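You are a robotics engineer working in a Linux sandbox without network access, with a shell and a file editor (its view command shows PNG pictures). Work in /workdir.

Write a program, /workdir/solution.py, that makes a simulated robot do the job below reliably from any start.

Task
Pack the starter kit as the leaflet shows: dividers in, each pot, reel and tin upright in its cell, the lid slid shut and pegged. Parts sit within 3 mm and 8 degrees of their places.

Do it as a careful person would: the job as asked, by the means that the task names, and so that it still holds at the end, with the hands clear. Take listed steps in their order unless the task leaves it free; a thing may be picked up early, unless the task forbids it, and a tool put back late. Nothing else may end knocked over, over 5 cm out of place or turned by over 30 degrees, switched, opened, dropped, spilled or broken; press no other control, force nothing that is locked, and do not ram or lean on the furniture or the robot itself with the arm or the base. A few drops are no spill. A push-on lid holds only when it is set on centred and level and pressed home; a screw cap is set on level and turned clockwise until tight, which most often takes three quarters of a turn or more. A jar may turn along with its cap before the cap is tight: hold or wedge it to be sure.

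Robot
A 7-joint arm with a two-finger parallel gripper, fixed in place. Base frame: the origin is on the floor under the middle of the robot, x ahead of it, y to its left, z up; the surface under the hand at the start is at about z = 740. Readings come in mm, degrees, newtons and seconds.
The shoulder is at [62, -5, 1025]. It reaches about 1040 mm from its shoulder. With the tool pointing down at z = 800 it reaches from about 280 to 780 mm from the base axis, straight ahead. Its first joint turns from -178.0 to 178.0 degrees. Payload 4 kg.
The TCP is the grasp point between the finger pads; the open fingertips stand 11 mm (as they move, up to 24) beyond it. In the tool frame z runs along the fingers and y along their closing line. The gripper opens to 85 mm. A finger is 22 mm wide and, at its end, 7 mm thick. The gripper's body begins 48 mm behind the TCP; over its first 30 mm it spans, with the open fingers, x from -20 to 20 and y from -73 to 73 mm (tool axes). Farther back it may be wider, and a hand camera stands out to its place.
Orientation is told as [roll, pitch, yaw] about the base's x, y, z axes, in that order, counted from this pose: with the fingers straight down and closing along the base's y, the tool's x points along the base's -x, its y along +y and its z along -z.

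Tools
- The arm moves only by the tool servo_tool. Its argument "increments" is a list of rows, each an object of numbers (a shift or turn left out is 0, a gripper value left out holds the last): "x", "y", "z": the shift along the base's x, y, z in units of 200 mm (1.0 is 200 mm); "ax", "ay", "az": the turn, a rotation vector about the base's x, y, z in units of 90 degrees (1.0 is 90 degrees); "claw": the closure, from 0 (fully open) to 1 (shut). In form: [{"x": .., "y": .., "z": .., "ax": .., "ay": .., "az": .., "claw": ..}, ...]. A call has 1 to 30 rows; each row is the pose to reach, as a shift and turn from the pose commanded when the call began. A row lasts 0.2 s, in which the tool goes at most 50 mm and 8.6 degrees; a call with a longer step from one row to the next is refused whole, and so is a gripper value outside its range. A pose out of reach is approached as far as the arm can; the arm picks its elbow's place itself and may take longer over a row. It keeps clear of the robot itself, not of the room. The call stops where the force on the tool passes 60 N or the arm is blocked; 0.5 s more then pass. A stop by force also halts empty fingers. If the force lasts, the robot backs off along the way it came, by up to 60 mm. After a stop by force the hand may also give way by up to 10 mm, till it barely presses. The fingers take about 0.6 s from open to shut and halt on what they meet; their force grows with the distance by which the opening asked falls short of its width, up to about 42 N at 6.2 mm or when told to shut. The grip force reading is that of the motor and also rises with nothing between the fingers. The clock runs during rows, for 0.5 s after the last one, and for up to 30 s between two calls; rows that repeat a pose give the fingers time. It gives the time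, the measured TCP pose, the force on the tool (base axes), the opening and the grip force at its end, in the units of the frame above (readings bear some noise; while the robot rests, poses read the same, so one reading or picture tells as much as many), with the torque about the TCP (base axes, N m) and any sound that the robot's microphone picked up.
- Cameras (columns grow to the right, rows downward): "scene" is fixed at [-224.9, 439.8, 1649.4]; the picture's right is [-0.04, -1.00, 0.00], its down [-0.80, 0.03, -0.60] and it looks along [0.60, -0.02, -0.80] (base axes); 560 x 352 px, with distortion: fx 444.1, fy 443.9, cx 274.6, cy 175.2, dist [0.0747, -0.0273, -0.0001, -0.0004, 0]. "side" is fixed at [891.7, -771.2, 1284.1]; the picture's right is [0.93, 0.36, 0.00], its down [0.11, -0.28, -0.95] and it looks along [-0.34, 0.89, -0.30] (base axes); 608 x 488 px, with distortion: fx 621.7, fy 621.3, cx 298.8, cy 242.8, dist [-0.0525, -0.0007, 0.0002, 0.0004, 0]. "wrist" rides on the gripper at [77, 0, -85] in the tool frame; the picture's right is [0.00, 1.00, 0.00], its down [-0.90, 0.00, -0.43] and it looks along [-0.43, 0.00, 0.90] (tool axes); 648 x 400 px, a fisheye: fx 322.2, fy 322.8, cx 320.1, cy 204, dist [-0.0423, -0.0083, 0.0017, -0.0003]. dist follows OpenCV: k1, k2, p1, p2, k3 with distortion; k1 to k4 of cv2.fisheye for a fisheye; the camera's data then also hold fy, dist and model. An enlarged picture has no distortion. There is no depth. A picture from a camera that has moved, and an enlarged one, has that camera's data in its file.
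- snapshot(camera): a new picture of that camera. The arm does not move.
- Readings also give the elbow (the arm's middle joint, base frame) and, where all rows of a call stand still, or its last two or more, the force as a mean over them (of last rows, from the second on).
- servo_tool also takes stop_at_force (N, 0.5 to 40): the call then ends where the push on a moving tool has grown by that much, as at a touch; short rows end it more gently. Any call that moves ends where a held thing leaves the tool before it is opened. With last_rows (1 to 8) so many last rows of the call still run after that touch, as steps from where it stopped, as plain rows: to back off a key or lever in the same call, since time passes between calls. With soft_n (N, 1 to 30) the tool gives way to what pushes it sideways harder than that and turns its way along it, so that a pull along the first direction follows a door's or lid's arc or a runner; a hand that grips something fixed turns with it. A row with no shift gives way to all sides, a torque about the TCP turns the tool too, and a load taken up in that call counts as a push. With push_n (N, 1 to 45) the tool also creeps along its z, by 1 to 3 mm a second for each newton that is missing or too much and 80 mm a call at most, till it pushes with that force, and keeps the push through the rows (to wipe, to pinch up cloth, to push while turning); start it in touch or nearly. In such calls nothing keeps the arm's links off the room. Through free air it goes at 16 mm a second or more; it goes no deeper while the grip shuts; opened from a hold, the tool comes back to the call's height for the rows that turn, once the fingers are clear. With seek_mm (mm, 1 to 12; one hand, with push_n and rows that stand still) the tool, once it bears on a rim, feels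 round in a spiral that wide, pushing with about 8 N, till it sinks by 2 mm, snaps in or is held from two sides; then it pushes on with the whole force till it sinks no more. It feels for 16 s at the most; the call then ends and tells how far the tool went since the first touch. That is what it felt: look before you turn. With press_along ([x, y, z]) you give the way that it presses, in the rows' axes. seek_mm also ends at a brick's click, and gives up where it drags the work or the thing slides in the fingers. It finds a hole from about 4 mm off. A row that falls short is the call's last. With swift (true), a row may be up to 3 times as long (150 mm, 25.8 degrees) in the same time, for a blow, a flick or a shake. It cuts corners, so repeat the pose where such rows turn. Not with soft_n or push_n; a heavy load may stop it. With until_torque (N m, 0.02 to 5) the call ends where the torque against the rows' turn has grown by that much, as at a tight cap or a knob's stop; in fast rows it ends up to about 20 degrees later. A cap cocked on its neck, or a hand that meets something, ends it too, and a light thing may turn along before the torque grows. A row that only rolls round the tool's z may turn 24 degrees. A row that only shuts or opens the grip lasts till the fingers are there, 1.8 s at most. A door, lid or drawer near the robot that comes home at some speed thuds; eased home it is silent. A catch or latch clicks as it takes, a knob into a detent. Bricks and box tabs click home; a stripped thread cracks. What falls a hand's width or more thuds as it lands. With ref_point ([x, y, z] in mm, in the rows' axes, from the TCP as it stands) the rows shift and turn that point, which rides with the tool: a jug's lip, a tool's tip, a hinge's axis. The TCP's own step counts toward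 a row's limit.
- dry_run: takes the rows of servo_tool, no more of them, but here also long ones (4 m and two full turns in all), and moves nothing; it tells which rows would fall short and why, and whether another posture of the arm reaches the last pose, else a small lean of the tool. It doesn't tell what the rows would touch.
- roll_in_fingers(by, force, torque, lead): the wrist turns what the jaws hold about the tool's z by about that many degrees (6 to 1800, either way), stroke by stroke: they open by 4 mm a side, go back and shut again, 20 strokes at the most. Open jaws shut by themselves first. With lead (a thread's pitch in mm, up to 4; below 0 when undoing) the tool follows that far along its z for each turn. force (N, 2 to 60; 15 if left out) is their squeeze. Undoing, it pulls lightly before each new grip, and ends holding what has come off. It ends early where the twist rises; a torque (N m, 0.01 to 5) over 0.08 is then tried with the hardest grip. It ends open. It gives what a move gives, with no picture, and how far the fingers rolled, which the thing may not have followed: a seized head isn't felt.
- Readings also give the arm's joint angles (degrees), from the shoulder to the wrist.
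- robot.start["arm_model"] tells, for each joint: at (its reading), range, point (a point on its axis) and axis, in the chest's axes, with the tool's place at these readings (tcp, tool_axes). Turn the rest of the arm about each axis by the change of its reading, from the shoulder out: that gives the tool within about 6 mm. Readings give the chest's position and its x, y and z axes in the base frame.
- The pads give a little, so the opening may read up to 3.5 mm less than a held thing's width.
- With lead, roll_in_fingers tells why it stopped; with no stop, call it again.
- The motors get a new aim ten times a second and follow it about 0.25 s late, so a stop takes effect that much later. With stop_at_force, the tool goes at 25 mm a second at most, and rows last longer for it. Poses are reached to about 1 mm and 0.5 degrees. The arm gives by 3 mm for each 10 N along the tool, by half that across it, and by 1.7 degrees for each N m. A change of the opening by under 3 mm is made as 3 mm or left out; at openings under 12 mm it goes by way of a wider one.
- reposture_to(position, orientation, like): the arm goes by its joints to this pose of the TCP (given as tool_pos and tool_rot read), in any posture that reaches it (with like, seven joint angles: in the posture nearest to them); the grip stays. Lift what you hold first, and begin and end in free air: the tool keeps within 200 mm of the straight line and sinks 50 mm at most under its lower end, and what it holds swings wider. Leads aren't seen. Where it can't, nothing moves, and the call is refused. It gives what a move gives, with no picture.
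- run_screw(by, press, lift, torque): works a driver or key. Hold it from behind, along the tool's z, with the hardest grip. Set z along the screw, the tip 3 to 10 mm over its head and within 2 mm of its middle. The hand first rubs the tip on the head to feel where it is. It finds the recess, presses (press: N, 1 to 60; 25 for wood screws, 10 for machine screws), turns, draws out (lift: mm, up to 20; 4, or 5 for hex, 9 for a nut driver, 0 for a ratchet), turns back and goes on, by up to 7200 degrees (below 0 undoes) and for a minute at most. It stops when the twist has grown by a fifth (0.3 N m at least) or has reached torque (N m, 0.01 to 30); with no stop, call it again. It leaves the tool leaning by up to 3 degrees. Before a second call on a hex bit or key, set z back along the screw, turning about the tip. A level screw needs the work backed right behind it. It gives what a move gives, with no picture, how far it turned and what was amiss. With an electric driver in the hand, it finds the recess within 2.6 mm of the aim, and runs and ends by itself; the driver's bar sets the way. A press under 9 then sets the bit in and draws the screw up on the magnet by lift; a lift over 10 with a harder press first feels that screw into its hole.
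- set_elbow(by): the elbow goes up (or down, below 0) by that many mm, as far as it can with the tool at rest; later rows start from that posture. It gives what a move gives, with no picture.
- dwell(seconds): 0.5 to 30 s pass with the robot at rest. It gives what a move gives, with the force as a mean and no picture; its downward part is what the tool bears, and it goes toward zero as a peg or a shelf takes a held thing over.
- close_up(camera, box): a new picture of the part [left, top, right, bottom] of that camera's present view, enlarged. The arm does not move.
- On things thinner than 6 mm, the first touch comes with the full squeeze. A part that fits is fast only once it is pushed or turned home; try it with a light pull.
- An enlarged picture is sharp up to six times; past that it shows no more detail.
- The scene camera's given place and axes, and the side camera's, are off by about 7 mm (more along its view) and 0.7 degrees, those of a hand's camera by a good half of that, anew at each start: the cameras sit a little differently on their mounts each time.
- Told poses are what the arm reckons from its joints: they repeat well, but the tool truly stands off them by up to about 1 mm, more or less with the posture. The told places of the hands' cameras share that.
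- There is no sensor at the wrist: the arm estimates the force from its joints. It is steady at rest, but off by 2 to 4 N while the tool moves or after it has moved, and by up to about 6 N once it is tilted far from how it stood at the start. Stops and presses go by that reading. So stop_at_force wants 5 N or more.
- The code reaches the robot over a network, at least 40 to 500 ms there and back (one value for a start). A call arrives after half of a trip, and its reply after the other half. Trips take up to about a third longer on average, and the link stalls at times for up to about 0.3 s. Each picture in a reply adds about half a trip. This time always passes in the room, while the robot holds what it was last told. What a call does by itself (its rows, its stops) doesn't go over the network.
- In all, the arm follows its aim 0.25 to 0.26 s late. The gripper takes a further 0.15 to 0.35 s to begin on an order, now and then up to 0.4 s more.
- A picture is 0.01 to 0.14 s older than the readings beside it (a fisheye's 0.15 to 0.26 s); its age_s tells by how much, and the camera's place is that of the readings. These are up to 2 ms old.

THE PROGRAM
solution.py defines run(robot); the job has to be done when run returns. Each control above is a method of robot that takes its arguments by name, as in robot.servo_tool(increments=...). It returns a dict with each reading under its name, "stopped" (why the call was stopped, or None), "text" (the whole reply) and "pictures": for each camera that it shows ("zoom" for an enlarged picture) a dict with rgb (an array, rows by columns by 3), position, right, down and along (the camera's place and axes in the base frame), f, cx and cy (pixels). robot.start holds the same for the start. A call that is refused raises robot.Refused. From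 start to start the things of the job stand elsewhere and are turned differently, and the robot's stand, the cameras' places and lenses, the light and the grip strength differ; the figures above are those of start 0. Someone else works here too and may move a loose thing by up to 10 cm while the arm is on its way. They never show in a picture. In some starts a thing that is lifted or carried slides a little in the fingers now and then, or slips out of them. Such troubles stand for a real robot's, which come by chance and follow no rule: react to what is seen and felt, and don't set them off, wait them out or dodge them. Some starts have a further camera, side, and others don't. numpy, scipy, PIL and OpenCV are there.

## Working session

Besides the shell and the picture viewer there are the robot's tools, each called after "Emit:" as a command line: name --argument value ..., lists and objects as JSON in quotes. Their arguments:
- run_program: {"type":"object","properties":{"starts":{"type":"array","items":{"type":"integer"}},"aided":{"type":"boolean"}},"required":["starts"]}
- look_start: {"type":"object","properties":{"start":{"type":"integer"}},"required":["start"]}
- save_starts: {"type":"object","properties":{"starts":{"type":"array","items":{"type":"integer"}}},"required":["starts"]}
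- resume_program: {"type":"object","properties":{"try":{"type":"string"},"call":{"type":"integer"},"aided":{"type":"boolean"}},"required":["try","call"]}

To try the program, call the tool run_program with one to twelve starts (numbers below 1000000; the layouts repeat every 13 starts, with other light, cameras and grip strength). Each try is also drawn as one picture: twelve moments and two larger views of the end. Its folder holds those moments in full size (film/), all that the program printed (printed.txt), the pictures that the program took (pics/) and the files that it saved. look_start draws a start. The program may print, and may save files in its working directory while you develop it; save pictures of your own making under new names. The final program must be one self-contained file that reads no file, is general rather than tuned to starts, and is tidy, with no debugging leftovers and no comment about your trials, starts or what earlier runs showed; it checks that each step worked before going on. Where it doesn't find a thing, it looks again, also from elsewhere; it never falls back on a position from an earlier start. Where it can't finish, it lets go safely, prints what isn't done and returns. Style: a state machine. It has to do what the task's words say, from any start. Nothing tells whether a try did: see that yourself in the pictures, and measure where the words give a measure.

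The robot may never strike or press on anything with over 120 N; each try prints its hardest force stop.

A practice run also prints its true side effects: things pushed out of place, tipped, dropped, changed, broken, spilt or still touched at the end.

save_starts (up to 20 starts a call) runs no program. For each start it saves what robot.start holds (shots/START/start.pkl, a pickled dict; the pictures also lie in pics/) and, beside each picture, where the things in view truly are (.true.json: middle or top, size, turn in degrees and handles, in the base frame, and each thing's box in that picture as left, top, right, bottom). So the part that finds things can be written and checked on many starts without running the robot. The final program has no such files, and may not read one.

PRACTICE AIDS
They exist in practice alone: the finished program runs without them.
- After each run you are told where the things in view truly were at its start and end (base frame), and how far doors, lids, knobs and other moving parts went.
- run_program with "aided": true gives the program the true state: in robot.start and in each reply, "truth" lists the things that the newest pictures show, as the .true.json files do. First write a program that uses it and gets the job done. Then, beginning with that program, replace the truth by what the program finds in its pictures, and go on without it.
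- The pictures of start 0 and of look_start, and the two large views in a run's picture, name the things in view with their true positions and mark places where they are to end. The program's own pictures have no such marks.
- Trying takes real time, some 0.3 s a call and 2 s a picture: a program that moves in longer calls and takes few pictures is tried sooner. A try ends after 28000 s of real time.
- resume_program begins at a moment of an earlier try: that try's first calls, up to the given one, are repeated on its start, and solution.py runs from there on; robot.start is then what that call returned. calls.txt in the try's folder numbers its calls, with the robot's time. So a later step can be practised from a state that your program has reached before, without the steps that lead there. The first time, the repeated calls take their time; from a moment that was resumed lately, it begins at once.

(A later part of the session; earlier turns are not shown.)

```bash
cd /workdir; cat src/h_hand.py; sed -n 1,250p src/i_job.py
```

```text
# ---------------------------------------------------------------- moving, looking and gripping

CRUISE = 865.0
WIDE = (124, 0, 524, 300)
NEAR = (144, 0, 504, 300)


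class Hand:
    """The arm with its camera, in the scene: moves that keep clear, looks and grips."""

    def __init__(self, robot, scene):
        self.robot, self.scene, self.arm = robot, scene, Arm(robot)
        self.mount = np.zeros(6)
        self.table_colour = None
        self.held = self.held_width = self.grip = self.taken_at = None

    def picture(self, window=NEAR):
        reply = self.robot.close_up(camera="wrist", box=list(window))
        view = View(reply["pictures"]["zoom"], self.arm.pose, self.arm.width)
        view.correct(self.mount)
        if self.table_colour is not None:
            view.balance(self.table_colour)
        return view

    def balls(self, opening):
        balls = hand_balls(opening)
        return balls if self.held is None else np.vstack([balls, bulk_balls(self.held.shape.bulk, self.grip)])

    def rank(self, options, opening, but=(), want=8.0, least=1.0):
        """Takes options of (cost, hand poses, anything more), adds costs for tight room and awkward reach,
        and sorts them. Those that can't be taken are left out."""
        options = [option for option in options if all(self.arm.reaches(pose) for pose in option[1])]
        if not options:
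            return []
        poses = [pose for option in options for pose in option[1]]
        gaps = clearance(poses, hand_balls(opening), self.scene.obstacles([self.held, *but]))
        present = self.arm.posture(self.arm.aim)[2]
        ranked = [(cost + max(0, want - gap) + max(map(self.arm.strain, poses))
                   + abs(self.arm.posture(poses[0])[2] - present) / 300, poses, *more)
                  for (cost, poses, *more), gap in zip(options, gaps.reshape(len(options), -1).min(1))
                  if gap >= least]
        return sorted(ranked, key=lambda option: option[0])

    def choose(self, what, options, opening, **rules):
        ranked = self.rank(options, opening, **rules)
        if not ranked:
            raise Trouble(f"no room or reach to {what}")
        return ranked[0][1:]

    def lifted(self, pose, height):
        """The pose at this height or above, drawn in as far as the arm's reach asks."""
        pose = pose.at_height(max(height, pose.p[2]))
        while self.arm.posture(pose)[0] > 724 and self.arm.radius(pose.p) > 300:
            pose = pose.shifted(-4 * direction(self.arm.azimuth(pose.p)))
        return pose

    def travel(self, goal, opening=None, height=CRUISE):
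        """Goes up, round and down to the goal on the lowest way that keeps clear of all known things."""
        arm = self.arm
        balls = self.balls(max(arm.width, opening or 0))
        bodies = self.scene.obstacles([self.held])
        ways = []
        for rise, radius in itertools.product((0, 30, 80, 160), (None, 560, 460)):
            first, last = self.lifted(arm.aim, height + rise), self.lifted(goal, height + rise)
            stops = [first, last]
            if radius:
                stops[1:1] = [pose.shifted(min(0, radius - arm.radius(pose.p)) * direction(arm.azimuth(pose.p)))
                              for pose in (first, last)]
            across = [pose for a, b in zip(stops, stops[1:]) for pose in arm.steps(a, b, 40, polar=True)]
            gaps = clearance(across, balls, bodies)
            gap = min(gaps.min(), 12) - 5 * any(arm.strain(pose) > 2.4 for pose in across)
            ways.append((gap, first, across))
            if gap >= min(12, gaps[0] - 1, gaps[-1] - 1) > 5:
                ways = ways[-1:]
                break
        gap, first, across = max(ways, key=lambda way: way[0])
        if gap < 2:
            raise Trouble("no free way")
        if opening is not None and np.linalg.norm(first.p - arm.aim.p) > 3:
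            self.go(first)
        self.must(arm.follow(arm.steps(arm.aim, first, 25) + across + arm.steps(across[-1], goal, 25), opening))
        if abs(arm.joints[2]) > 25:
            arm.raise_elbow()
        if np.linalg.norm(arm.pose.p - goal.p) > 6 or np.linalg.norm(turn_vector(arm.pose.R @ goal.R.T)) > 4:
            print('short', arm.pose.p - goal.p, turn_vector(arm.pose.R @ goal.R.T), arm.joints, arm.posture(goal))  #D
            arm.aim = arm.pose
            raise Trouble("the arm fell short of its goal")
        arm.settle()

    def must(self, arrived):
        self.check_hold()
        if not arrived:
            raise Trouble(f"stopped on the way: {self.arm.stopped}")

    def check_hold(self):
        if self.held is not None and (self.arm.width < self.held_width - 2.5
                                      or "left the tool" in (self.arm.stopped or "")):
            part, self.held = self.held, None
            part.pose, part.lost_at = None, (self.arm.pose @ self.grip)(part.shape.centre)
            raise Trouble(f"the {part.name} slipped out of the fingers")

    def go(self, *goals, step=20.0):
        self.must(self.arm.line(*goals, step=step))

    def feel(self, *goals, force=8.0, step=5.0):
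        """Goes through the goals slowly. True if it met something on the way."""
        arrived = self.arm.line(*goals, step=step, stop_at_force=force)
        self.check_hold()
        return not arrived

    def look_at(self, point, distance, opening=None, yaws=range(0, 360, 30)):
        """Takes a picture of the point from as straight above it as the arm can."""
        sight = CAMERA(distance * unit(np.array([0, -0.17, 1])))
        options = [(abs(tilt - 10) / 5, [Pose(point - hand_axes(yaw, tilt) @ sight, hand_axes(yaw, tilt))])
                   for yaw in yaws for tilt in range(-20, 70, 10)]
        (pose,), = self.choose("look", options, opening or self.arm.width, want=25, least=12)
        self.travel(pose, opening)
        return self.picture()

    def take(self, part, grasp, width, grip=None):
        """From above the grasp: goes down to it and grips the part. grip is the part's pose in the hand."""
        if self.feel(grasp, force=10, step=8):
            raise Trouble(f"met something on the way down to the {part.name}")
        opening = self.arm.width
        self.arm.open_to(0)
        print('take', part.name, self.arm.width, (grasp.inv() @ self.arm.pose).p)  #D
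        if not width - 3.5 < self.arm.width < width + 2:
            self.arm.open_to(opening)
            raise Trouble(f"the fingers did not close on the {part.name}")
        grip = grip or self.arm.pose.inv() @ part.pose
        self.held, self.held_width, self.taken_at = part, self.arm.width, grasp
        self.grip = grip.shifted(-grip(part.shape.centre)[1] * Y)

    def measure_grip(self, play):
        """Finds in a picture how the held part sits in the fingers, in case it has slid."""
        pose, share = locate(self.held.shape, self.arm.pose @ self.grip, [self.picture()], play)
        d = self.grip.inv() @ self.arm.pose.inv() @ pose; print(' in hand', '%.2f' % share, d.p.round(2).tolist(), turn_vector(d.R).round(2).tolist())  #D
        if share < 0.4:
            raise Trouble(f"the {self.held.name} has shifted in the fingers")
        self.grip = self.arm.pose.inv() @ pose

    def withdraw(self):
        self.go(self.lifted(self.arm.aim.raised(40), CRUISE + 60 * (self.held is None)))

    def holding_at(self, pose):
        """The pose of the hand that brings the held part to this pose."""
        return pose @ self.grip.inv()

    def release(self, play):
        part, self.held = self.held, None
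        part.pose = self.arm.pose @ self.grip
        self.arm.open_to(self.arm.width + play)

    def set_down(self, pose, play):
        """Carries the held part till the hand is at the pose or the part stands, lets go and rises."""
        self.travel(self.lifted(pose, pose.p[2] + 20))
        self.feel(pose, force=7)
        self.release(play)
        self.go(self.lifted(self.arm.aim, self.arm.aim.p[2] + 35), step=12)

    def press(self, pose, force, start=10.0):
        """Presses down with shut fingers, from start above the pose. Returns how far above it they stay."""
        self.travel(pose.raised(start), opening=0, height=pose.p[2] + 45)
        self.feel(pose.raised(-force / 3 - 3), force=force, step=2)
        height = self.arm.pose.p[2] - pose.p[2]
        print('press', height, self.arm.force, self.arm.stopped)  #D
        self.go(pose.raised(45))
        return height


# ---------------------------------------------------------------- the job

def pinch(point, yaw, tilt, width, depth, offset=0.0):
    """The hand's pose with its pads on the point, depth behind their tips and offset from their middle."""
    return Pose(point, hand_axes(yaw, tilt)) @ Pose((offset, 0, depth - tip_length(width)))


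KNOB_GRIP = pinch((0, 0, 6), 0, 0, 14, 0)
PATIENCE = 7


class Job:
    """The state machine. Each state is a method that does one step, checks it and returns the next state."""

    def __init__(self, robot):
        self.robot, self.scene = robot, Scene()
        self.hand = Hand(robot, self.scene)
        self.arm = self.hand.arm
        camera = robot.start["pictures"]["scene"]
        self.middle = camera["position"] + camera["along"] * (TABLE - camera["position"][2]) / camera["along"][2]
        self.facing = self.arm.azimuth(self.middle)
        self.part = None
        self.troubles = []

    def run(self, state):
        while state is not None:
            print('==', state.__name__, self.part and self.part.name); checkpoint(self, state)  #D
            try:
                state = state()
            except (Trouble, self.robot.Refused) as trouble:
                print(f"Trouble: {trouble}.")
                self.troubles.append(self.part)
                state = self.recover if self.troubles.count(self.part) <= PATIENCE else self.give_up

    # ---- beginning, trouble and end

    def begin(self):
        self.arm.unwind()
        return self.survey

    def recover(self):
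        """Gets the hand empty and clear; then everything is looked at anew."""
        if self.hand.held is not None:
            return self.put_back
        if self.part is not None:
            self.part.in_doubt = True
        self.hand.withdraw()
        return self.survey

    def put_back(self):
        hand, part = self.hand, self.part
        hand.withdraw()
        hand.set_down(hand.taken_at, 12)
        part.in_doubt = True
        return self.survey

    def give_up(self):
        """Lowers what is held till it stands on something, lets go and rises."""
        try:
            if self.hand.held is not None:
                self.arm.line(self.arm.aim.at_height(TABLE + 25), step=5, stop_at_force=6)
                self.hand.release(8)
            self.hand.withdraw()
        except (Trouble, self.robot.Refused) as trouble:
            print(f"The hand could not be drawn back: {trouble}.")
        print("Not done: " + ", ".join(part.name for part in self.scene.parts if not part.packed) + ".")

    def finish(self):
        self.hand.withdraw()
        print("The kit is packed, shut and pegged.")

    # ---- looking

    def survey(self):
        survey = Survey(self.scene, self.sweep(), self.middle, self.arm.shoulder)
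        if not self.hand.mount.any():
            self.calibrate()
            for view in survey.views:
                view.correct(self.hand.mount)
        survey.find_parts()
        return self.choose

    def sweep(self):
        arm, hand = self.arm, self.hand
        azimuths = self.facing + np.array([-46, -23, 0, 23, 46]) + (0, 7, -7)[len(self.troubles) % 3]
        if arm.azimuth(arm.pose.p) > self.facing:
            azimuths = azimuths[::-1]
        views = []
        for azimuth in azimuths:
            pose = Pose(arm.around(465, azimuth, 1100), hand_axes(azimuth - 180, 22))
            hand.travel(pose, opening=0, height=1000)
            views.append(hand.picture(WIDE))
        if hand.table_colour is None:
            hand.table_colour = np.median(np.vstack([view.table_colour() for view in views]), 0)
            for view in views:
                view.balance(hand.table_colour)
        return views

    def calibrate(self):
        """Finds how the camera sits on the hand, from the box seen from several sides."""
        hand, scene = self.hand, self.scene
        views = []
        facing = self.arm.azimuth(scene.box.p) - 180
        for turned, x, y, z in ((0, 0, 0, 190), (-100, 50, 0, 150), (-50, -70, 20, 130),
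                                (40, 70, -20, 130), (100, -50, 0, 150), (100, 60, 0, 120)):
            options = [(abs(more) / 5 + back / 10, [Pose(scene.box((x, y, z)) + back * direction(facing),
                                                         hand_axes(facing + turned + more))])
                       for more in (0, -20, 20, -40, 40) for back in (0, 30, 60, 100)]
            (pose,), = hand.choose("look at the box", options, 0, want=25, least=12)
            hand.travel(pose)
            views.append(hand.picture())
        mount = hand.mount.copy()
        pose, _ = fit(Box, scene.box, views, flat(10, 5), reach=14, mount=mount)
        shares = [fit(Box, pose, [view], flat(0), reach=0.5)[1] for view in views]
        print('calib', mount, np.round(shares, 2).tolist(), err(pose, 'kit box'))  #D
        if min(shares) < 0.4:
            raise Trouble("the box was not where it had been seen")
        hand.mount = mount
        scene.move_box(pose)

    def detour(self, pose):
        """The shift that brings the camera over the inside of the box."""
        eye, inside = self.scene.box.inv()(pose(CAMERA.p)), np.array([100, 35, np.inf])
        return self.scene.box.R @ (eye.clip(-inside, inside) - eye)

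    def look_into_box(self, near):
        """Takes a picture from over the inside of the box, near this pose, and measures the box anew."""
        hand = self.hand
        pose = near.shifted(self.detour(near))
        (pose,), = hand.choose("look into the box", [(0, [pose]), (5, [hand.lifted(near, 0)])], self.arm.width)
        hand.travel(pose, height=min(CRUISE, pose.p[2]))
        view = hand.picture()
        self.measure_box(view)
        return view

    def measure_box(self, view):
        held = [] if self.hand.held is None else self.hand.held.shape.solids
        solids = [solid.placed(self.arm.pose @ self.hand.grip) for solid in held]
        pose, share = locate(Box, self.scene.box, [view], flat(7, 3), solids)
        print('box', '%.2f' % share, (self.scene.box.inv() @ pose).p[:2], round(wrap(pose.yaw - self.scene.box.yaw), 2), err(pose, 'kit box'))  #D
        if share < 0.5:
            raise Trouble("the box was not where it had been seen")
        self.scene.move_box(pose)

    def measure(self, part, view, play, shape=None, solids=()):
        """Finds the part in the view, near where it was last seen."""
        pose, share = locate(shape or part.shape, part.pose, [view], play, solids)
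        print('measure', part.name, '%.2f' % share, (part.pose.inv() @ pose).p, err(pose, part.name))  #D
        if share < 0.45:
            raise Trouble(f"the {part.name} was not where it had been seen")
        part.pose = pose

    def free_spots(self, near, room):
        """Places on the table with this much room round them, as (cost, place), the best first."""
        spots = np.array([self.arm.around(radius, azimuth, TABLE) for radius in range(380, 680, 25)
                          for azimuth in self.facing + np.arange(-50, 50, 3)])
        gaps = self.scene.room(spots, [self.part])
        costs = np.linalg.norm(spots - near, axis=1) / 100 + np.maximum(0, 2 * room - gaps) / 15
        return [(costs[index], spots[index]) for index in np.argsort(costs) if gaps[index] > room]

    # ---- the order of the work

    def choose(self):
        self.part = part = next((part for part in self.scene.parts if not part.packed), None)
        if part is None:
            return self.finish
        Spy.me.tag = part.name  #D
        if isinstance(part.shape, Divider):
            return self.look_into_rack if part.pose is None else self.pick_divider
        if part.pose is None:
            raise Trouble(f"the {part.name} was not found")
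        if isinstance(part.shape, Lid):
            return self.inspect
        upright = part.pose.R[2, 2]
        if upright < -0.7:
            return self.lay_down
        if upright < 0.7:
            return self.pick_lying
        return self.pick_pot if isinstance(part.shape, Pot) else self.press_peg

    # ---- dividers

    def look_into_rack(self):
        scene = self.scene
        if scene.rack is None:
            raise Trouble("the rack was not found")
        view = self.hand.look_at(scene.rack(20 * Z), 240)
        pose, share = locate(Rack, scene.rack, [view], flat(7, 3))
        if share < 0.3:
            raise Trouble("the rack was not where it had been seen")
        scene.rack = pose
        slots = [pose @ slot for slot in Rack.slots]
        for part in sorted(scene.dividers, key=lambda part: (not part.shape.notches, part.in_doubt)):
            if not part.packed:
                poses = [locate(part.shape, slot, [view], np.array([14, 1.5, 0, 0, 0, 1.5]))[0] for slot in slots]
                shares = [brown_share(part.shape, pose, [view]) for pose in poses]
                print('rack', '%.2f' % share, part.name, np.round(shares, 2).tolist())  #D
                if max(shares) > 0.6:
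                    part.pose, part.in_doubt = poses[np.argmax(shares)], False
                    slots.pop(np.argmax(shares))
        if self.part.pose is None:
            raise Trouble(f"the {self.part.name} was not found")
        return self.choose

    def pick_divider(self):
        hand, part = self.hand, self.part
        grip = pinch((0 if part.shape.notches else 15, 0, 9.5), 180, 0, 4, 0)
        options = [(0, [(part.pose @ end @ grip).raised(45), part.pose @ end @ grip], end) for end in ENDS]
        (hover, _), end = hand.choose("take the divider", options, 18, but=[part])
        hand.travel(hover, opening=18)
        self.measure(part, hand.picture(), flat(7, 3))
        part.pose = part.pose @ end
        hand.go((part.pose @ grip).raised(28))
        hand.take(part, part.pose @ grip, 4)
        hand.go(self.arm.aim.raised(20), step=8)
        return self.insert_divider

    def insert_divider(self):
        """One end goes in first and finds its wall; then the divider levels out and slides down its slots."""
        hand, scene, part = self.hand, self.scene, self.part
        half = part.shape.length / 2
        wall = (Box.LEDGE if part.shape.notches else Box.RIM) - Box.FLOOR
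        pitch = np.degrees(6.5 / half)

        def at(way, shift, height, lean=0.0, aside=0.0):
            """The hand's pose with the divider's leading corner shifted along its slot, at this height."""
            corner = Pose((half + shift, aside, height), turn(lean * Y)) @ Pose((-half, 0, 0))
            return hand.holding_at(scene.box @ part.home @ way @ corner)

        options = [(0, [at(end, 0, 75), at(end, 0, 0)], end) for end in ENDS]
        (hover, _), end = hand.choose("reach into the box", options, 16, but=scene.dividers, least=-3)
        self.look_into_box(hover)
        hand.go(at(end, -4, wall + 9, pitch))
        if hand.feel(at(end, -4, wall - 4, pitch), force=6, step=3):
            raise Trouble("the divider met the rim of the box")
        hand.go(at(end, 1.0, wall - 4, pitch), at(end, 1.4, wall - 4), step=1.6)
        print(' level', ((scene.box @ part.home @ end).inv() @ self.arm.pose @ hand.grip).p, self.arm.force)  #D
        height = wall - 4
        for aside in (0, 1.2, -1.2, 2.2, -2.2):
            hand.feel(at(end, 0.2, height + 1.5, 0, aside), at(end, 0.2, height - 3, 0, aside),
                      at(end, 0.2, -1.5), force=9, step=3)
            height = (self.arm.pose @ hand.grip).p[2] - TABLE - Box.FLOOR
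            print(' down', aside, ((scene.box @ part.home @ end).inv() @ self.arm.pose @ hand.grip).p, self.arm.force)  #D
            if height < 7:
                break
        else:
            raise Trouble("the divider jammed in its slots")
        hand.release(11)
```

```bash
cd /workdir; sed -n 250,621p src/i_job.py
```

```text
        hand.release(11)
        hand.go(self.arm.aim.raised(45))
        part.pose = scene.box @ part.home @ end
        if height > 1.5 and hand.press(part.pose @ pinch(Divider.HEIGHT * Z, 180, 0, 0, 0), 8) > 3:
            raise Trouble("the divider did not go home")
        part.packed = True
        print('result', inbox(part))  #D
        return self.choose

    # ---- pots, reels and the tin

    def cell_options(self, grip, step):
        """Hand poses that put the pot into its cell, keeping the fingertips above the dividers."""
        home, top = self.scene.box @ self.part.home, TABLE + Box.FLOOR + Divider.HEIGHT + 1.5
        poses = [tips_above(home @ spin @ grip, 38, top) for spin in spins(step)]
        options = [(np.linalg.norm(self.detour(pose)) / 50, [pose]) for pose in poses]
        return self.hand.rank(options, 41, but=[self.part, *self.scene.dividers], want=2.5, least=0.4)

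    def pick_pot(self):
        hand, scene, part = self.hand, self.scene, self.part
        in_box = scene.in_box(part.pose.p)
        opening, top = (44, TABLE + Box.FLOOR + Divider.HEIGHT + 1.5) if in_box else (54, TABLE + 2)
        plans = []
        for tilt in (0, 10, -10, 20, 30, 40):
            for offset in (0, 4, -4, 7, -7):
                grip = pinch((part.shape.height - 10 + abs(tilt) / 12) * Z, 0, tilt, 38, 4, offset)
                options = [(0, [tips_above(part.pose @ spin @ grip, 38, top)]) for spin in spins(5 if in_box else 15)]
                for cost, (grasp,) in hand.rank(options, opening, but=[part, *scene.dividers], want=2.5 if in_box else 6,
                                                least=0.0 if in_box else 1.5)[:1]:
                    cells = self.cell_options(grip, 5)
                    plans.append((cost + abs(tilt) / 8 + abs(offset) / 6 + (cells[0][0] if cells else 20), grasp))
            if plans and min(cost for cost, _ in plans) < 4 + abs(tilt) / 8:
                break
        if not plans:
            raise Trouble(f"no room or reach to take the {part.name}")
        print('plan', round(min(plans, key=lambda plan: plan[0])[0], 1), 'tilt %.0f' % angle_between(min(plans, key=lambda plan: plan[0])[1].R[:, 2], -Z))  #D
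        grip = part.pose.inv() @ min(plans, key=lambda plan: plan[0])[1]
        hand.travel(hand.lifted(part.pose @ grip, (part.pose @ grip).p[2] + 50), opening=opening)
        view = hand.picture()
        if in_box:
            self.measure(part, view, flat(5), part.shape.top_only())
        else:
            self.measure(part, view, flat(10))
        twins = [other for other in scene.pots if other.shape.colour == part.shape.colour and not other.packed]
        print('top', '%.2f' % amount([view], part.shape.colour, part.pose(part.shape.height * Z + 13 * RIM_POINTS)), '%.2f' % hole_depth([view], part.pose(40 * Z)))  #D
        if len(twins) > 1 and (hole_depth([view], part.pose(40 * Z)) > 0.5) != part.shape.is_reel:
            twins[0].pose, twins[1].pose = twins[1].pose, twins[0].pose
            return self.choose
        hand.go(hand.lifted(part.pose @ grip, (part.pose @ grip).p[2] + (32 if in_box else 22)))
        hand.take(part, part.pose @ grip, 38)
        return self.place_pot

    def place_pot(self):
        hand, scene, part = self.hand, self.scene, self.part
        grip = hand.grip.inv()
        cells = self.cell_options(level((0, 0, 0), 90 - heading(grip.R[:, 1])) @ grip, 5)
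        if not cells:
            return self.put_aside
        cost, (pose,) = cells[0]
        print('cell', round(cost, 1))  #D
        place = scene.box.inv() @ pose
        self.look_into_box(hand.lifted(pose, CRUISE))
        hand.go(hand.lifted(scene.box @ place, CRUISE - 5), (scene.box @ place).raised(36))
        hand.feel(scene.box @ place, force=7, step=5)
        print(' down', ((scene.box @ place).inv() @ self.arm.pose).p, self.arm.force, self.arm.stopped)  #D
        if self.arm.pose.p[2] > pose.p[2] + 9:
            raise Trouble(f"the {part.name} met something on the way into its cell")
        hand.release(3.8)
        hand.go(self.arm.aim.raised(30), step=8)
        return self.check_pot

    def miss(self, part, view):
        """How far from the middle of its cell the pot stands in the view."""
        scene = self.scene
        part.pose = scene.box @ part.home
        self.measure(part, view, flat(7), part.shape.top_only(), scene.walls())
        if amount([view], part.shape.colour, part.pose(part.shape.height * Z + 14 * RIM_POINTS), scene.walls()) < 0.3:
            raise Trouble(f"the top of the {part.name} was not seen in its cell")
        print('result', inbox(part), 'seen', (scene.box.inv()(part.pose.p) - part.home.p)[:2], 'colour %.2f' % amount([view], part.shape.colour, part.pose(part.shape.height * Z + 14 * RIM_POINTS), scene.walls()))  #D
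        return np.linalg.norm(part.pose.p - scene.box(part.home.p))

    def check_pot(self):
        part = self.part
        miss = self.miss(part, self.look_into_box(self.hand.lifted(self.arm.aim, CRUISE)))
        if miss > min(1.8 + 0.25 * part.shifts, 2.8):
            return self.shift_pot
        part.packed, part.in_doubt = True, False
        return self.choose

    def shift_pot(self):
        """Bears lightly on the pot's top and draws it to the middle of its cell."""
        hand, scene, part = self.hand, self.scene, self.part
        part.shifts += 1
        if part.shifts > PATIENCE:
            raise Trouble(f"the {part.name} would not move to the middle of its cell")
        way = scene.box(part.home.p) - part.pose.p
        top = part.pose(part.shape.height * Z) - 5 * unit(way)
        options = [(np.linalg.norm(self.detour(pose)) / 50, [pose, pose.shifted(way)])
                   for pose in (pinch(top, yaw, 0, 0, 0) for yaw in range(0, 360, 15))]
        (pose, _), = hand.choose(f"shift the {part.name}", options, 0, but=[part], want=4)
        hand.travel(pose.raised(8), opening=0)
        if hand.feel(pose.raised(-4), force=5, step=2):
            hand.go(self.arm.aim.shifted(way + 0.4 * unit(way)), step=1.5)
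        print(' drag', way, (pose.inv() @ self.arm.pose).p, self.arm.force)  #D
        hand.go(self.arm.aim.raised(25), step=8)
        return self.check_pot

    def inspect(self):
        """Before the lid goes on, every pot is looked at once more."""
        scene = self.scene
        view = self.hand.look_at(scene.box(45 * Z), 210)
        self.measure_box(view)
        for part in scene.pots:
            self.part, part.packed = part, False
            if self.miss(part, view) > 2.3 and not part.shifts:
                return self.check_pot
            part.packed = True
        self.part = scene.lid
        return self.make_room

    def put_aside(self):
        """Stands the held pot or peg on a free place nearby."""
        hand, part = self.hand, self.part
        options = [(cost, [tips_above(hand.holding_at(Pose(spot) @ spin), self.arm.width, TABLE + 1.5)])
                   for cost, spot in self.free_spots(self.arm.pose.p, 35)[:12] for spin in spins(30)]
        (pose,), = hand.choose(f"put the {part.name} down", options, 54)
        hand.set_down(pose, 14)
        part.pose = level([*part.pose.p[:2], TABLE])
        return self.choose

    # ---- turning a pot or the peg the right way up, in quarter turns

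    def lay_down(self):
        hand, part, shape = self.hand, self.part, self.part.shape
        width = 2 * shape.radius
        self.measure(part, hand.look_at(part.pose(shape.centre), 170, width + 16), flat(10))
        options = [(0, [pinch(part.pose(shape.waist * Z), yaw, 55, width, 3, 2.5)]) for yaw in range(0, 360, 15)]
        (grasp,), = hand.choose(f"take the {part.name}", options, width + 16, but=[part], want=12)
        hand.travel(grasp.raised(30))
        hand.take(part, grasp, width)
        options = []
        for cost, spot in self.free_spots(part.pose.p, 45)[:25]:
            for yaw in range(0, 360, 20):
                hand_pose = Pose(R=hand_axes(yaw, -35))
                hand_pose = hand_pose.shifted(spot + shape.radius * Z - (hand_pose @ hand.grip)(shape.centre))
                options.append((cost, [tips_above(hand_pose, width, TABLE + 1),
                                       pinch(spot + shape.radius * Z, yaw, 50, width, 3)]))
        (pose, _), = hand.choose(f"lay the {part.name} down", options, width + 16, want=12)
        hand.set_down(pose, 10)
        axis = part.pose.R[:, 2]
        lying = level([*part.pose(shape.centre)[:2], TABLE + shape.radius], heading(axis))
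        part.pose = lying @ Pose(R=turn(90 * Y)) @ Pose(-shape.centre)
        return self.choose

    def pick_lying(self):
        hand, part, shape = self.hand, self.part, self.part.shape
        width = 2 * shape.radius
        self.measure(part, hand.look_at(part.pose(shape.centre), 170, width + 16), np.array([0, 14, 14, 20, 0, 0]))
        point, yaw = part.pose(shape.waist * Z), heading(part.pose.R[:, 2])
        options = [(cost, [pinch(point, yaw + 180 * (tilt < 0), tilt, width, 3, offset)])
                   for cost, tilt, offset in ((0, 50, 4.4), (0, -40, -3.7))]
        (grasp,), = hand.choose(f"take the {part.name}", options, width + 16, but=[part])
        hand.travel(grasp.raised(25))
        hand.take(part, grasp, width)
        return self.put_aside if isinstance(shape, Pot) else self.insert_peg

    # ---- the lid

    def slide_options(self, box):
        """The ways to hold the lid's knob in which the hand can slide it into a box at this pose."""
        return [(0, [box @ level((x, 0, Box.LEDGE)) @ end @ KNOB_GRIP for x in (225, 115, 0)], end) for end in ENDS]

    def make_room(self):
        """Turns and shifts the box by its wall, if the lid could not be slid in as it stands."""
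        hand, scene, arm = self.hand, self.scene, self.arm
        way = bulk_balls(Lid.bulk, level((230, 0, Box.LEDGE)))
        others = scene.obstacles([Box, self.part])
        rim = Box.OUTSIDE.points()[Box.OUTSIDE.points()[:, 2] == 0]

        def will_do(box, gap):
            return clearance([box], way, others)[0] > gap and hand.rank(
                self.slide_options(box), 30, but=[Box, self.part], least=gap)

        if will_do(scene.box, 10):
            return self.fetch_lid
        moves = sorted(itertools.product(range(-120, 121, 30), range(-120, 121, 30), range(-120, 121, 10)),
                       key=lambda move: np.hypot(*move[:2]) / 2 + abs(move[2]))
        least = min(10, scene.room(scene.box(rim), [Box]).min() - 2)
        for x, y, twist in moves:
            path = [scene.box.nudged(share * np.array([x, y, 0, 0, 0, twist])) for share in np.linspace(0, 1, 7)]
            if not will_do(path[-1], 25) or scene.room(np.array([box(rim) for box in path]), [Box]).min() < least:
                continue
            grips = [pinch((along, side * 56.5, 50), yaw, 0, 9, 0)
                     for along in (-6, 45, -60) for side in (1, -1) for yaw in (0, 180)]
            options = hand.rank([(abs(grip.p[0]) / 30, [box @ grip for box in path], grip) for grip in grips],
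                                24, but=[Box], least=8)
            if options:
                break
        else:
            raise Trouble("no room to slide the lid in")
        grip = options[0][2]
        print('turn box', x, y, twist, grip.p)  #D
        self.look_into_box((scene.box @ grip).raised(50))
        hand.travel((scene.box @ grip).raised(20), opening=22, height=CRUISE - 15)
        if hand.feel(scene.box @ grip):
            raise Trouble("met something on the way down to the box's wall")
        arm.open_to(0)
        if not 6 < arm.width < 11:
            raise Trouble("the fingers did not close on the box's wall")
        count = 3 + int(np.hypot(x, y) / 8 + abs(twist) / 3)
        path = [scene.box.nudged(share * np.array([x, y, 0, 0, 0, twist])) for share in np.linspace(0, 1, count)]
        hand.must(arm.follow([box @ grip for box in path]))
        scene.move_box(arm.pose @ grip.inv())
        scene.move_box(level([*scene.box.p[:2], TABLE], scene.box.yaw))
        arm.open_to(20)
        hand.go(arm.aim.raised(30))
        self.measure_box(hand.look_at(scene.box((0, 0, 50)), 230))
        return self.make_room

    def fetch_lid(self):
        """Brings the lid to where the hand can take it from straight above."""
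        hand, scene, part = self.hand, self.scene, self.part
        if self.knob_options():
            return self.pick_lid
        self.measure(part, hand.look_at(part.pose(Lid.centre), 260), flat(10, 4))
        options = []
        for x, yaw, tilt, skew in itertools.product((0, 12, -12), range(0, 360, 90), range(10, 60, 5), (0, 8, -8)):
            width = 50 if yaw % 180 else 14
            if width == 14 or not x:
                grip = tips_above(pinch((x, 0, 12), yaw, tilt, width, 6), width, 5.5)
                options.append((tilt / 10 + abs(x) / 6 + abs(skew) / 3 + width / 25,
                                [part.pose @ level((0, 0, 0), skew) @ grip], grip, width))
        (grasp,), grip, width = hand.choose("take the lid", options, 70, but=[part], want=6)
        print('fetch', 'tilt %.0f' % angle_between(grasp.R[:, 2], -Z), width, grip.p)  #D
        footprint = Lid.bulk[0].points()[Lid.bulk[0].points()[:, 2] == 0]
        options = []
        for cost, spot in self.free_spots(part.pose.p, 65)[:150]:
            poses = [Pose(spot) @ spin for spin in spins(20)]
            gaps = scene.room(np.array([pose(footprint) for pose in poses]), [part]).min(1)
            options += [(cost + abs(wrap(pose.yaw - part.pose.yaw)) / 90 + max(0, 25 - gap) / 5,
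                         [pose @ grip, pose @ end @ KNOB_GRIP])
                        for pose, gap in zip(poses, gaps) for end in ENDS if gap > 10]
        options = sorted(options, key=lambda option: option[0])[:400]
        (pose, _), = hand.choose("lay the lid down", options, width + 16, but=[part], want=6)
        hand.travel(hand.lifted(grasp, grasp.p[2] + 30), opening=width + 24)
        hand.take(part, grasp, width, grip.inv())
        hand.set_down(pose.raised(-1), 16)
        part.pose = level([*part.pose.p[:2], TABLE], part.pose.yaw)
        return self.pick_lid

    def knob_options(self):
        ends = [end for _, _, end in self.hand.rank(self.slide_options(self.scene.box), 30, but=[Box, self.part])]
        return self.hand.rank([(end.R[0, 0] < 0, [self.part.pose @ end @ KNOB_GRIP], end) for end in ends],
                              30, but=[self.part], want=4)

    def pick_lid(self):
        hand, part = self.hand, self.part
        options = self.knob_options()
        if not options:
            return self.fetch_lid
        grip = options[0][2] @ KNOB_GRIP
        hand.travel(hand.lifted(part.pose @ grip, CRUISE), opening=30)
        self.measure(part, hand.picture(), flat(10, 5))
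        hand.go((part.pose @ grip).raised(25))
        hand.take(part, part.pose @ grip, 14)
        return self.slide_lid

    def slide_lid(self):
        """One edge of the nose goes between the walls first and finds its wall; then the lid levels and slides."""
        hand, scene, part = self.hand, self.scene, self.part

        def at(x, shift=0.0, height=0.0, roll=0.0):
            """The hand's pose with the lid's left edge shifted towards its wall, this high over the ledge."""
            left = Pose((x, Lid.HALF_WIDTH + shift, Box.LEDGE + height), turn(-roll * X))
            return hand.holding_at(scene.box @ left @ Pose(-Lid.HALF_WIDTH * Y))

        def out():
            return scene.box.inv()((self.arm.pose @ hand.grip).p)[0]

        def rep(tag): q = scene.box.inv() @ self.arm.pose @ hand.grip; print('  ', tag, q.p, turn_vector(q.R), scene.box.R.T @ self.arm.force)  #D
        self.look_into_box(at(150, 0, 45))
        start = 104 - Lid.NOSE
        for height in (0, 0.8, -0.8):
            hand.go(at(start, -3, 40), at(start, -3, 24, 6))
            hand.measure_grip(np.array([4, 0.3, 4, 0.3, 8, 0.3]))
            hand.go(at(start, -3, 19, 6))
            if hand.feel(at(start, -3, 5, 6), force=6, step=3):
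                raise Trouble("the lid met the rim of the box")
            hand.go(at(start, 1.2, 5, 6), at(start, 1.5, 5), at(start, 0.2, 3), at(start, 0, height - 0.3), step=1.6)
            hand.feel(at(start - 25, 0, height), force=8, step=3)
            rep('entered')  #D
            if out() < start - 21:
                break
            hand.go(at(start + 3, 0, height), at(start + 3, 0, 20), step=3)
        else:
            raise Trouble("the lid did not enter its grooves")
        hand.feel(at(110, 0, 0.3), at(part.home.p[0] - 3, 0, 0.3), force=12, step=5)
        rep('shut')  #D
        hand.release(14)
        hand.go(self.arm.aim.raised(30))
        return self.check_lid

    def check_lid(self):
        hand, scene, part = self.hand, self.scene, self.part
        out = np.clip(scene.box.inv()(part.pose.p)[0], 0, 230)
        view = hand.look_at(scene.box((50 + out / 4, 0, 56)), 190 + out / 3)
        self.measure_box(view)
        part.pose = scene.box @ level((out, 0, Box.LEDGE))
        self.measure(part, view, np.array([12, 0.5, 0, 0, 0, 0]), solids=scene.walls())
        print('result', inbox(part), 'seen', scene.box.inv()(part.pose.p))  #D
        if scene.box.inv()(part.pose.p)[0] > part.home.p[0] + 0.8:
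            return self.push_lid
        part.packed, part.in_doubt = True, False
        return self.choose

    def push_lid(self):
        """Takes the lid that is in its grooves by the knob and slides it on."""
        hand, scene, part = self.hand, self.scene, self.part
        part.shifts += 1
        if part.shifts > PATIENCE:
            raise Trouble("the lid would not shut")
        options = [(0, [pose @ end @ KNOB_GRIP for pose in (part.pose, scene.box @ part.home)]) for end in ENDS]
        (grasp, shut), = hand.choose("slide the lid on", options, 30, but=[part])
        hand.travel(grasp.raised(25), opening=30)
        hand.take(part, grasp, 14)
        hand.feel(shut.shifted(-4 * scene.box.R[:, 0]), force=12 + 3 * part.shifts, step=5)
        hand.release(14)
        hand.go(self.arm.aim.raised(30))
        return self.check_lid

    # ---- the peg

    def insert_peg(self):
        hand, scene, part = self.hand, self.scene, self.part
        options = [(0, [hand.holding_at(scene.box @ part.home.raised(9) @ spin)], spin) for spin in spins(10)]
        _, spin = hand.choose("put the peg in", options, 26, but=[scene.lid], want=6, least=0.5)

        def at(height):
            """The hand's pose with the peg's tip this high over the lid."""
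            return hand.holding_at(scene.box @ part.home.raised(18 + height) @ spin)

        self.measure_box(hand.look_at(scene.box((70, 0, 56)), 190))
        hand.travel(at(12))
        def rep(tag): q = scene.box.inv() @ self.arm.pose @ hand.grip; print('  ', tag, q.p, 'tilt %.1f' % angle_between(q.R[:, 2], Z), scene.box.R.T @ self.arm.force, Spy.me.state['moment'], self.arm.stopped)  #D
        if hand.feel(at(-8.5), force=6, step=2):
            rep('met')  #D
            self.arm.follow([self.arm.aim] * 2, push_n=9, seek_mm=4, press_along=[0, 0, -1])
            self.arm.aim = self.arm.pose
            print(Spy.me.last['text'])  #D
            hand.check_hold()
        rep('in')  #D
        if self.arm.pose.p[2] > at(-5.5).p[2]:
            raise Trouble("the peg did not find its hole")
        hand.release(10)
        hand.go(self.arm.aim.raised(35), step=10)
        part.pose = scene.box @ part.home
        return self.press_peg

    def press_peg(self):
        hand, scene, part = self.hand, self.scene, self.part
        top = (scene.box @ part.home)(Peg.height * Z)
        options = [(0, [pinch(top, yaw, 0, 0, 0)]) for yaw in range(0, 360, 30)]
        (pose,), = hand.choose("press the peg home", options, 0, but=[part])
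        if not -2 < hand.press(pose, 15, 20) < 3:
            raise Trouble("the peg is not home")
        part.packed = True
        return self.choose


def run(robot):
    job = Job(robot)
    job.run(job.begin)
```

```bash
cd /workdir; cat dev/spy.py dev/helpers.py dev/drive.py dev/lib.py dev/t9.py dev/mock.py; ls runs | tail -30
```

```text
import pickle, time, traceback, builtins
np.set_printoptions(suppress=True, precision=1, linewidth=220)
LOG = open('log.txt', 'w')
class Spy:
    me = None
    def __init__(s, robot):
        s.r = robot; s.start = robot.start; s.Refused = robot.Refused; s.truth = robot.start.get('truth', []); s.last = robot.start
        s.known = s.truth; s.pics = []; s.tag = ''; s.n = 0; Spy.me = s; s.state = robot.start
    def __getattr__(s, n):
        def f(**k):
            r = getattr(s.r, n)(**k); s.truth = r.get('truth', s.truth); s.truth = s.truth + [t for t in s.known if t['name'] not in [u['name'] for u in s.truth]]; s.known = s.truth; s.last = r; s.n += 1
            if 'tool_pos' in r: s.state = r
            if r.get('stopped'): print('  stop:', r['stopped'][:110])
            for cam, p in r.get('pictures', {}).items():
                s.pics.append(dict(n=s.n, tag=s.tag, cam=cam, pic={a: b for a, b in p.items() if a != 'rgb'}, truth=s.truth,
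                                   **{a: s.state[a] for a in ('tool_pos', 'tool_rot', 'width', 'time_s')}))
                pickle.dump(s.pics, open('pics.pkl', 'wb'))
            return r
        return f
def print(*a):
    s = Spy.me
    LOG.write(('[%d %.0fs] ' % (s.n, s.state['time_s']) if s else '') + ' '.join(map(str, a)) + '\n'); LOG.flush()
def true(name): return [t for t in Spy.me.truth if name in t['name']]

def tpose(t):
    c = np.array(t['centre'])
    if 'peg' in t['name'] and 'block' not in t['name']:
        if t['tilt'] > 150: return Pose(c + 16 * Z, turn(180 * X))
        if t['tilt'] < 30: return Pose(c - 16 * Z)
        return None
    return level([*c[:2], t['foot_top_z'][0]], t['yaw'])
def nearest(pose, name):
    ts = true({'peg': 'locking', 'lid': 'sliding'}.get(name, name.split()[0] if 'divider' not in name and name != 'kit box' else name))
    return min(ts, key=lambda t: np.linalg.norm(np.array(t['centre']) - pose.p)) if ts else None
def err(pose, name):
    if pose is None: return 'none'
    t = nearest(pose, name)
    if t is None: return ''
    if tpose(t) is None or 30 < t['tilt'] < 150: return 'true %s yaw %s tilt %s; mine %s %s' % (t['centre'], t['yaw'], t['tilt'], pose(16 * Z), pose.R[:, 2].round(2).tolist())
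    return 'err %s %.1f' % ((pose.p - tpose(t).p), wrap(pose.yaw - t['yaw'], 180))
JOB = None
def inbox(part):
    b = true('kit box'); t = nearest(JOB.scene.box @ part.home, part.name)
    if not b or t is None: return ''
    return '%s at %s yaw %.0f tilt %s z %s' % (part.name, (JOB.scene.box.inv()(t['centre']) - part.home.p)[:2], wrap(t['yaw'] - b[0]['yaw'] - part.home.yaw, 180), t['tilt'], t['foot_top_z'])
class Tab:
    def __init__(s, pts): s.h = cv2.convexHull(np.float32(pts)[:, :2].copy())
    def margin(s, p): return np.array([cv2.pointPolygonTest(s.h, (float(q[0]), float(q[1])), True) + 45 for q in p.reshape(-1, 3)]).reshape(p.shape[:-1])
Tab.distance = lambda s, p: np.full(p.shape[:-1], np.inf)
def from_truth(job):
    sc = job.scene; sc.box = tpose(true('kit box')[0])
    if sc.rack is None:
        sc.rack = Pose((tpose(true('long')[0]).p + tpose(true('short')[0]).p) / 2, tpose(true('long')[0]).R).at_height(TABLE)
        sc.table = Tab([t['centre'] for t in Spy.me.truth]); sc.peg_block = tpose(true('peg block')[0]) if true('peg block') else None
    shorts = true('short')
    for p in sc.parts: p.packed = False
    for p in sc.parts:
        home = sc.box @ p.home
        if p.name == 'short divider':
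            t = min(shorts, key=lambda t: np.linalg.norm(np.array(t['centre']) - home.p)); shorts.remove(t)
        else: t = nearest(home, p.name)
        p.pose = tpose(t) or p.pose
        if p.pose and np.linalg.norm(p.pose.p - home.p) < 3: p.packed = True

import copy, os
CK = {}
def checkpoint(job, state):
    h = job.hand
    CK[Spy.me.n] = pickle.dumps(dict(t=Spy.me.state['time_s'], state=state.__name__, middle=job.middle, facing=job.facing, shoulder=job.arm.shoulder, scene=job.scene, part=job.part, aim=job.arm.aim,
                                     hand={k: v for k, v in h.__dict__.items() if k not in ('robot', 'scene', 'arm')}))
    pickle.dump(CK, open('ck.pkl', 'wb'))
def make_job(robot):
    global JOB
    import sys, types
    mod = sys.modules.setdefault(__name__, types.ModuleType(__name__)); mod.__dict__.update(globals())
    robot = Spy(robot)
    if robot.start['time_s'] < 1:
        JOB = job = Job(robot); return job, job.begin
    cks = [pickle.loads(b) for b in pickle.load(open('/workdir/runs/%s/ck.pkl' % FROM, 'rb')).values()]
    c = min(cks, key=lambda c: abs(c['t'] - robot.start['time_s'])); print('resume', c['state'], c['t'])
    JOB = job = Job.__new__(Job); job.robot = robot; job.scene = c['scene']; job.part = c['part']; job.middle = c['middle']; job.facing = c['facing']; job.troubles = []
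    job.hand = h = Hand.__new__(Hand); h.__dict__.update(c['hand']); h.robot = robot; h.scene = job.scene
    job.arm = h.arm = a = Arm.__new__(Arm); a.robot = robot; a.shoulder = c['shoulder']; a.aim = c['aim']
    a.read(robot.servo_tool(increments=[{}]))
    return job, getattr(job, c['state'])
def run(robot):
    job, state = make_job(robot)
    try: job.run(state)
    except Exception: print(traceback.format_exc())
    builtins.print('packed', sum(p.packed for p in job.scene.parts), 'troubles', len(job.troubles))
import glob as _g
for _f in sorted(_g.glob('/workdir/src/[a-g]_*.py')): exec(compile(open(_f).read(),_f,'exec'))
exec(open('/workdir/dev/load.py').read())
def hand(m): return Pose(m['tool_pos'],Rotation.from_euler('xyz',m['tool_rot'],degrees=True).as_matrix()@FINGERS_DOWN)
def view(m,col=None,mount=None):
    v=View(dict(m['pic'],rgb=rgb(m)),hand(m),m['width']); v.raw=rgb(m); v.m=m
    if col is not None: v.balance(col)
    if mount is not None: v.correct(mount)
    return v
def tru(m,name,k=0): return [t for t in m['truth'] if name in t['name']][k]
def tpose(t): return level([*t['centre'][:2],t['foot_top_z'][0]],t['yaw'])
def draw(v,shape,pose,solids=(),im=None,gain=1.0):
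    im=np.clip(255*(v.raw[:,:,::-1]/255.*gain)**0.8,0,255).astype(np.uint8).copy() if im is None else im
    s=Sighting(v,shape,pose,1.2,solids)
    if len(s.places):
        off,w=s.match(0.5)
        for p,o,k in zip(s.pixels,off,w):
            good=k>0.5 and abs(o)<0.3*s.scale+0.7
            cv2.circle(im,(int(p[0]*16),int(p[1]*16)),16,(255,255,0) if good else (255,0,255),-1,cv2.LINE_AA,4)
    return im
def sheet(ims,cols,sc=1,out='/workdir/v/m.png'):
    ims=[cv2.resize(i,None,fx=sc,fy=sc,interpolation=cv2.INTER_AREA if sc<1 else cv2.INTER_CUBIC) for i in ims]
    H=max(i.shape[0] for i in ims);W=max(i.shape[1] for i in ims);M=np.zeros(((len(ims)+cols-1)//cols*H,cols*W,3),np.uint8)
    for k,i in enumerate(ims): M[k//cols*H:k//cols*H+i.shape[0],k%cols*W:k%cols*W+i.shape[1]]=i
    cv2.imwrite(out,M)
class Geo:
    """regress edge offsets on outward and z shifts per edge group"""
    def __init__(s): s.d={}
    def add(s,v,shape,P,key,solids=()):
        g=Sighting(v,shape,P,1.5,solids)
        if not len(g.places): return
        off,w=g.match(0.7)
        a=((v.project(P(g.places+0.1*g.rows[:,6:9]))-g.pixels)*g.normals).sum(1)*10/g.scale
        b=((v.project(P(g.places+0.1*Z))-g.pixels)*g.normals).sum(1)*10/g.scale
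        for row,o,k,aa,bb in zip(g.rows,off/g.scale,w,a,b): s.d.setdefault(key(row),[]).append((o,k,aa,bb))
    def show(s):
        for k,v in sorted(s.d.items(),key=str):
            v=np.array(v); g=v[v[:,1]>.5]
            if len(g)<10: print(k,len(v),'few'); continue
            x=least_squares(lambda x:np.r_[g[:,2:]@x-g[:,0],x[1]*.2],[0,0],loss='cauchy',f_scale=.2)
            print(k,len(v),'found %.2f'%(len(g)/len(v)),'med %.2f'%np.median(g[:,0]),'out,dz',x.x,'res %.2f'%np.median(np.abs(x.fun)))
def linekey(row): return ('x %.1f z %.1f'%(row[0],row[2]) if abs(row[6])>.99 else 'y %.1f z %.1f'%(row[1],row[2]) if abs(row[7])>.99 else 'ring z %.1f'%row[2])+' c%.1f'%row[9]
def survey(r,k=0,cal=True):
    M=load(r); S=[m for m in M if m['tag']=='survey']; col=np.median(np.vstack([view(m).table_colour() for m in S[:4]]),0)
    mount=np.zeros(6)
    if cal:
        import re
        for l in open(r+'/log.txt'):
            g=re.search(r'calib \[([^\]]*)\]',l)
            if g: mount=np.array(g.group(1).split(),float)
    T={}
    for m in S[4*k:4*k+4]:
        for t in m['truth']: T[(t['name'],tuple(t['centre']))]=t
    return [view(m,col,mount) for m in S[4*k:4*k+4]],list(T.values())
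exec(open('/workdir/dev/lib.py').read())
import time,sys
src=open('/workdir/dev/helpers.py').read(); exec(src[:src.index('JOB = None')])
def true(n): return [t for t in T if n in t['name']]
np.set_printoptions(precision=1)
for r in sys.argv[1:]:
    r,k=(r.split(':')+[0])[:2]
    V,T=survey('runs/'+r,int(k)); print('==',r); t0=time.time(); sc=Scene()
    s=Survey(sc,V,np.array([450,400,740.]),np.array([60,0,1025.])); s.find_parts()
    print('%.1fs'%(time.time()-t0),[(p.name,err(p.pose,p.name) if p.pose else None) for p in sc.parts[4:] if p.pose is None or nearest(p.pose,p.name) is None or np.linalg.norm((p.pose.p-nearest(p.pose,p.name)['centre'])[:2])>4])
"""offline smoke test of the planning: python dev/mock.py layouts..."""
import sys,glob,json,os,pickle
os.chdir('/tmp')
for _f in sorted(glob.glob('/workdir/src/*.py'))+['/workdir/dev/spy.py','/workdir/dev/helpers.py','/workdir/dev/drive.py']: exec(compile(open(_f).read(),_f,'exec'))
import builtins
VERB=os.environ.get('V')
def print(*a):
    if VERB or a[0] in('TROUBLE','fetch','turn box','short') or 'Trace' in str(a[0]): OUT.append(' '.join(map(str,a)))
class FV:
    def table_colour(s): return np.ones((3,3))
    def balance(s,c): pass
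class R:
    class Refused(Exception): pass
    def __init__(s,k):
        s.start=pickle.load(open(f'/workdir/shots/{k}/start.pkl','rb')); T={}
        for f in glob.glob(f'/workdir/shots/{k}/pics/*.true.json'):
            d=json.load(open(f)); d=d if isinstance(d,list) else d['things']
            for t in d: T[(t['name'],tuple(t['centre']))]=t
        s.start['truth']=list(T.values())
def follow(s,poses,opening=None,**o):
    prev=s.aim
    for p in poses:
        assert np.linalg.norm(p.p-prev.p)<50 and np.linalg.norm(turn_vector(p.R@prev.R.T))<8.6,'step'
        r,b,sp=s.posture(p)
        if r>736 or abs(sp)>172 or b>122: print('short',round(r),round(b),round(sp),traceback.extract_stack()[-4].name,traceback.extract_stack()[-3].name); break
        prev=p
    s.pose=s.aim=poses[-1]; s.joints=np.zeros(7); Spy.me.n+=1
    if opening is not None:
        s.width=opening
        if opening==0:
            fr=sys._getframe(2); s.width=fr.f_locals.get('width',9 if fr.f_code.co_name=='make_room' else 0)
    return True
Arm.follow=follow
def unwind(s,p): s.pose=s.aim=p
Arm.unwind=unwind
Hand.picture=lambda s,w=None:FV()
def locate(shape,pose,*a,**k): return pose,1
def fit(shape,pose,*a,**k):
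    if k.get('mount') is not None: k['mount']+=0.1
    return pose,1
Hand.press=(lambda f:lambda s,*a:(f(s,*a),0)[1])(Hand.press)
LEAF={0:(694,675,-50),3:(754,470,-41),5:(744,545,-45),6:(643,634,-39),7:(642,580,-59)}
ft=from_truth
def from_truth(job):
    ft(job)
    if K in LEAF:
        x,y,a=LEAF[K]; job.scene.leaflet=level((x,y,TABLE),a)@Pose((0,-67,0))
for K in map(int,sys.argv[1:]):
    OUT=[]; t0=time.time(); run(R(K)); builtins.print(K,'%.0fs'%(time.time()-t0),Spy.me.n,sum(p.packed for p in JOB.scene.parts),('\n' if VERB else ' | ').join(OUT))
010_start5
010_start7
011_start3
011_start6
012_start3
012_start6
013_start3
013_start6
014_start39
014_start40
014_start41
014_start42
014_start43
014_start44
014_start45
015_start12
015_start41
016_start39
016_start40
016_start42
016_start43
016_start44
016_start45
016_start46
016_start47
016_start48
016_start49
016_start50
017_start52
017_start53
```

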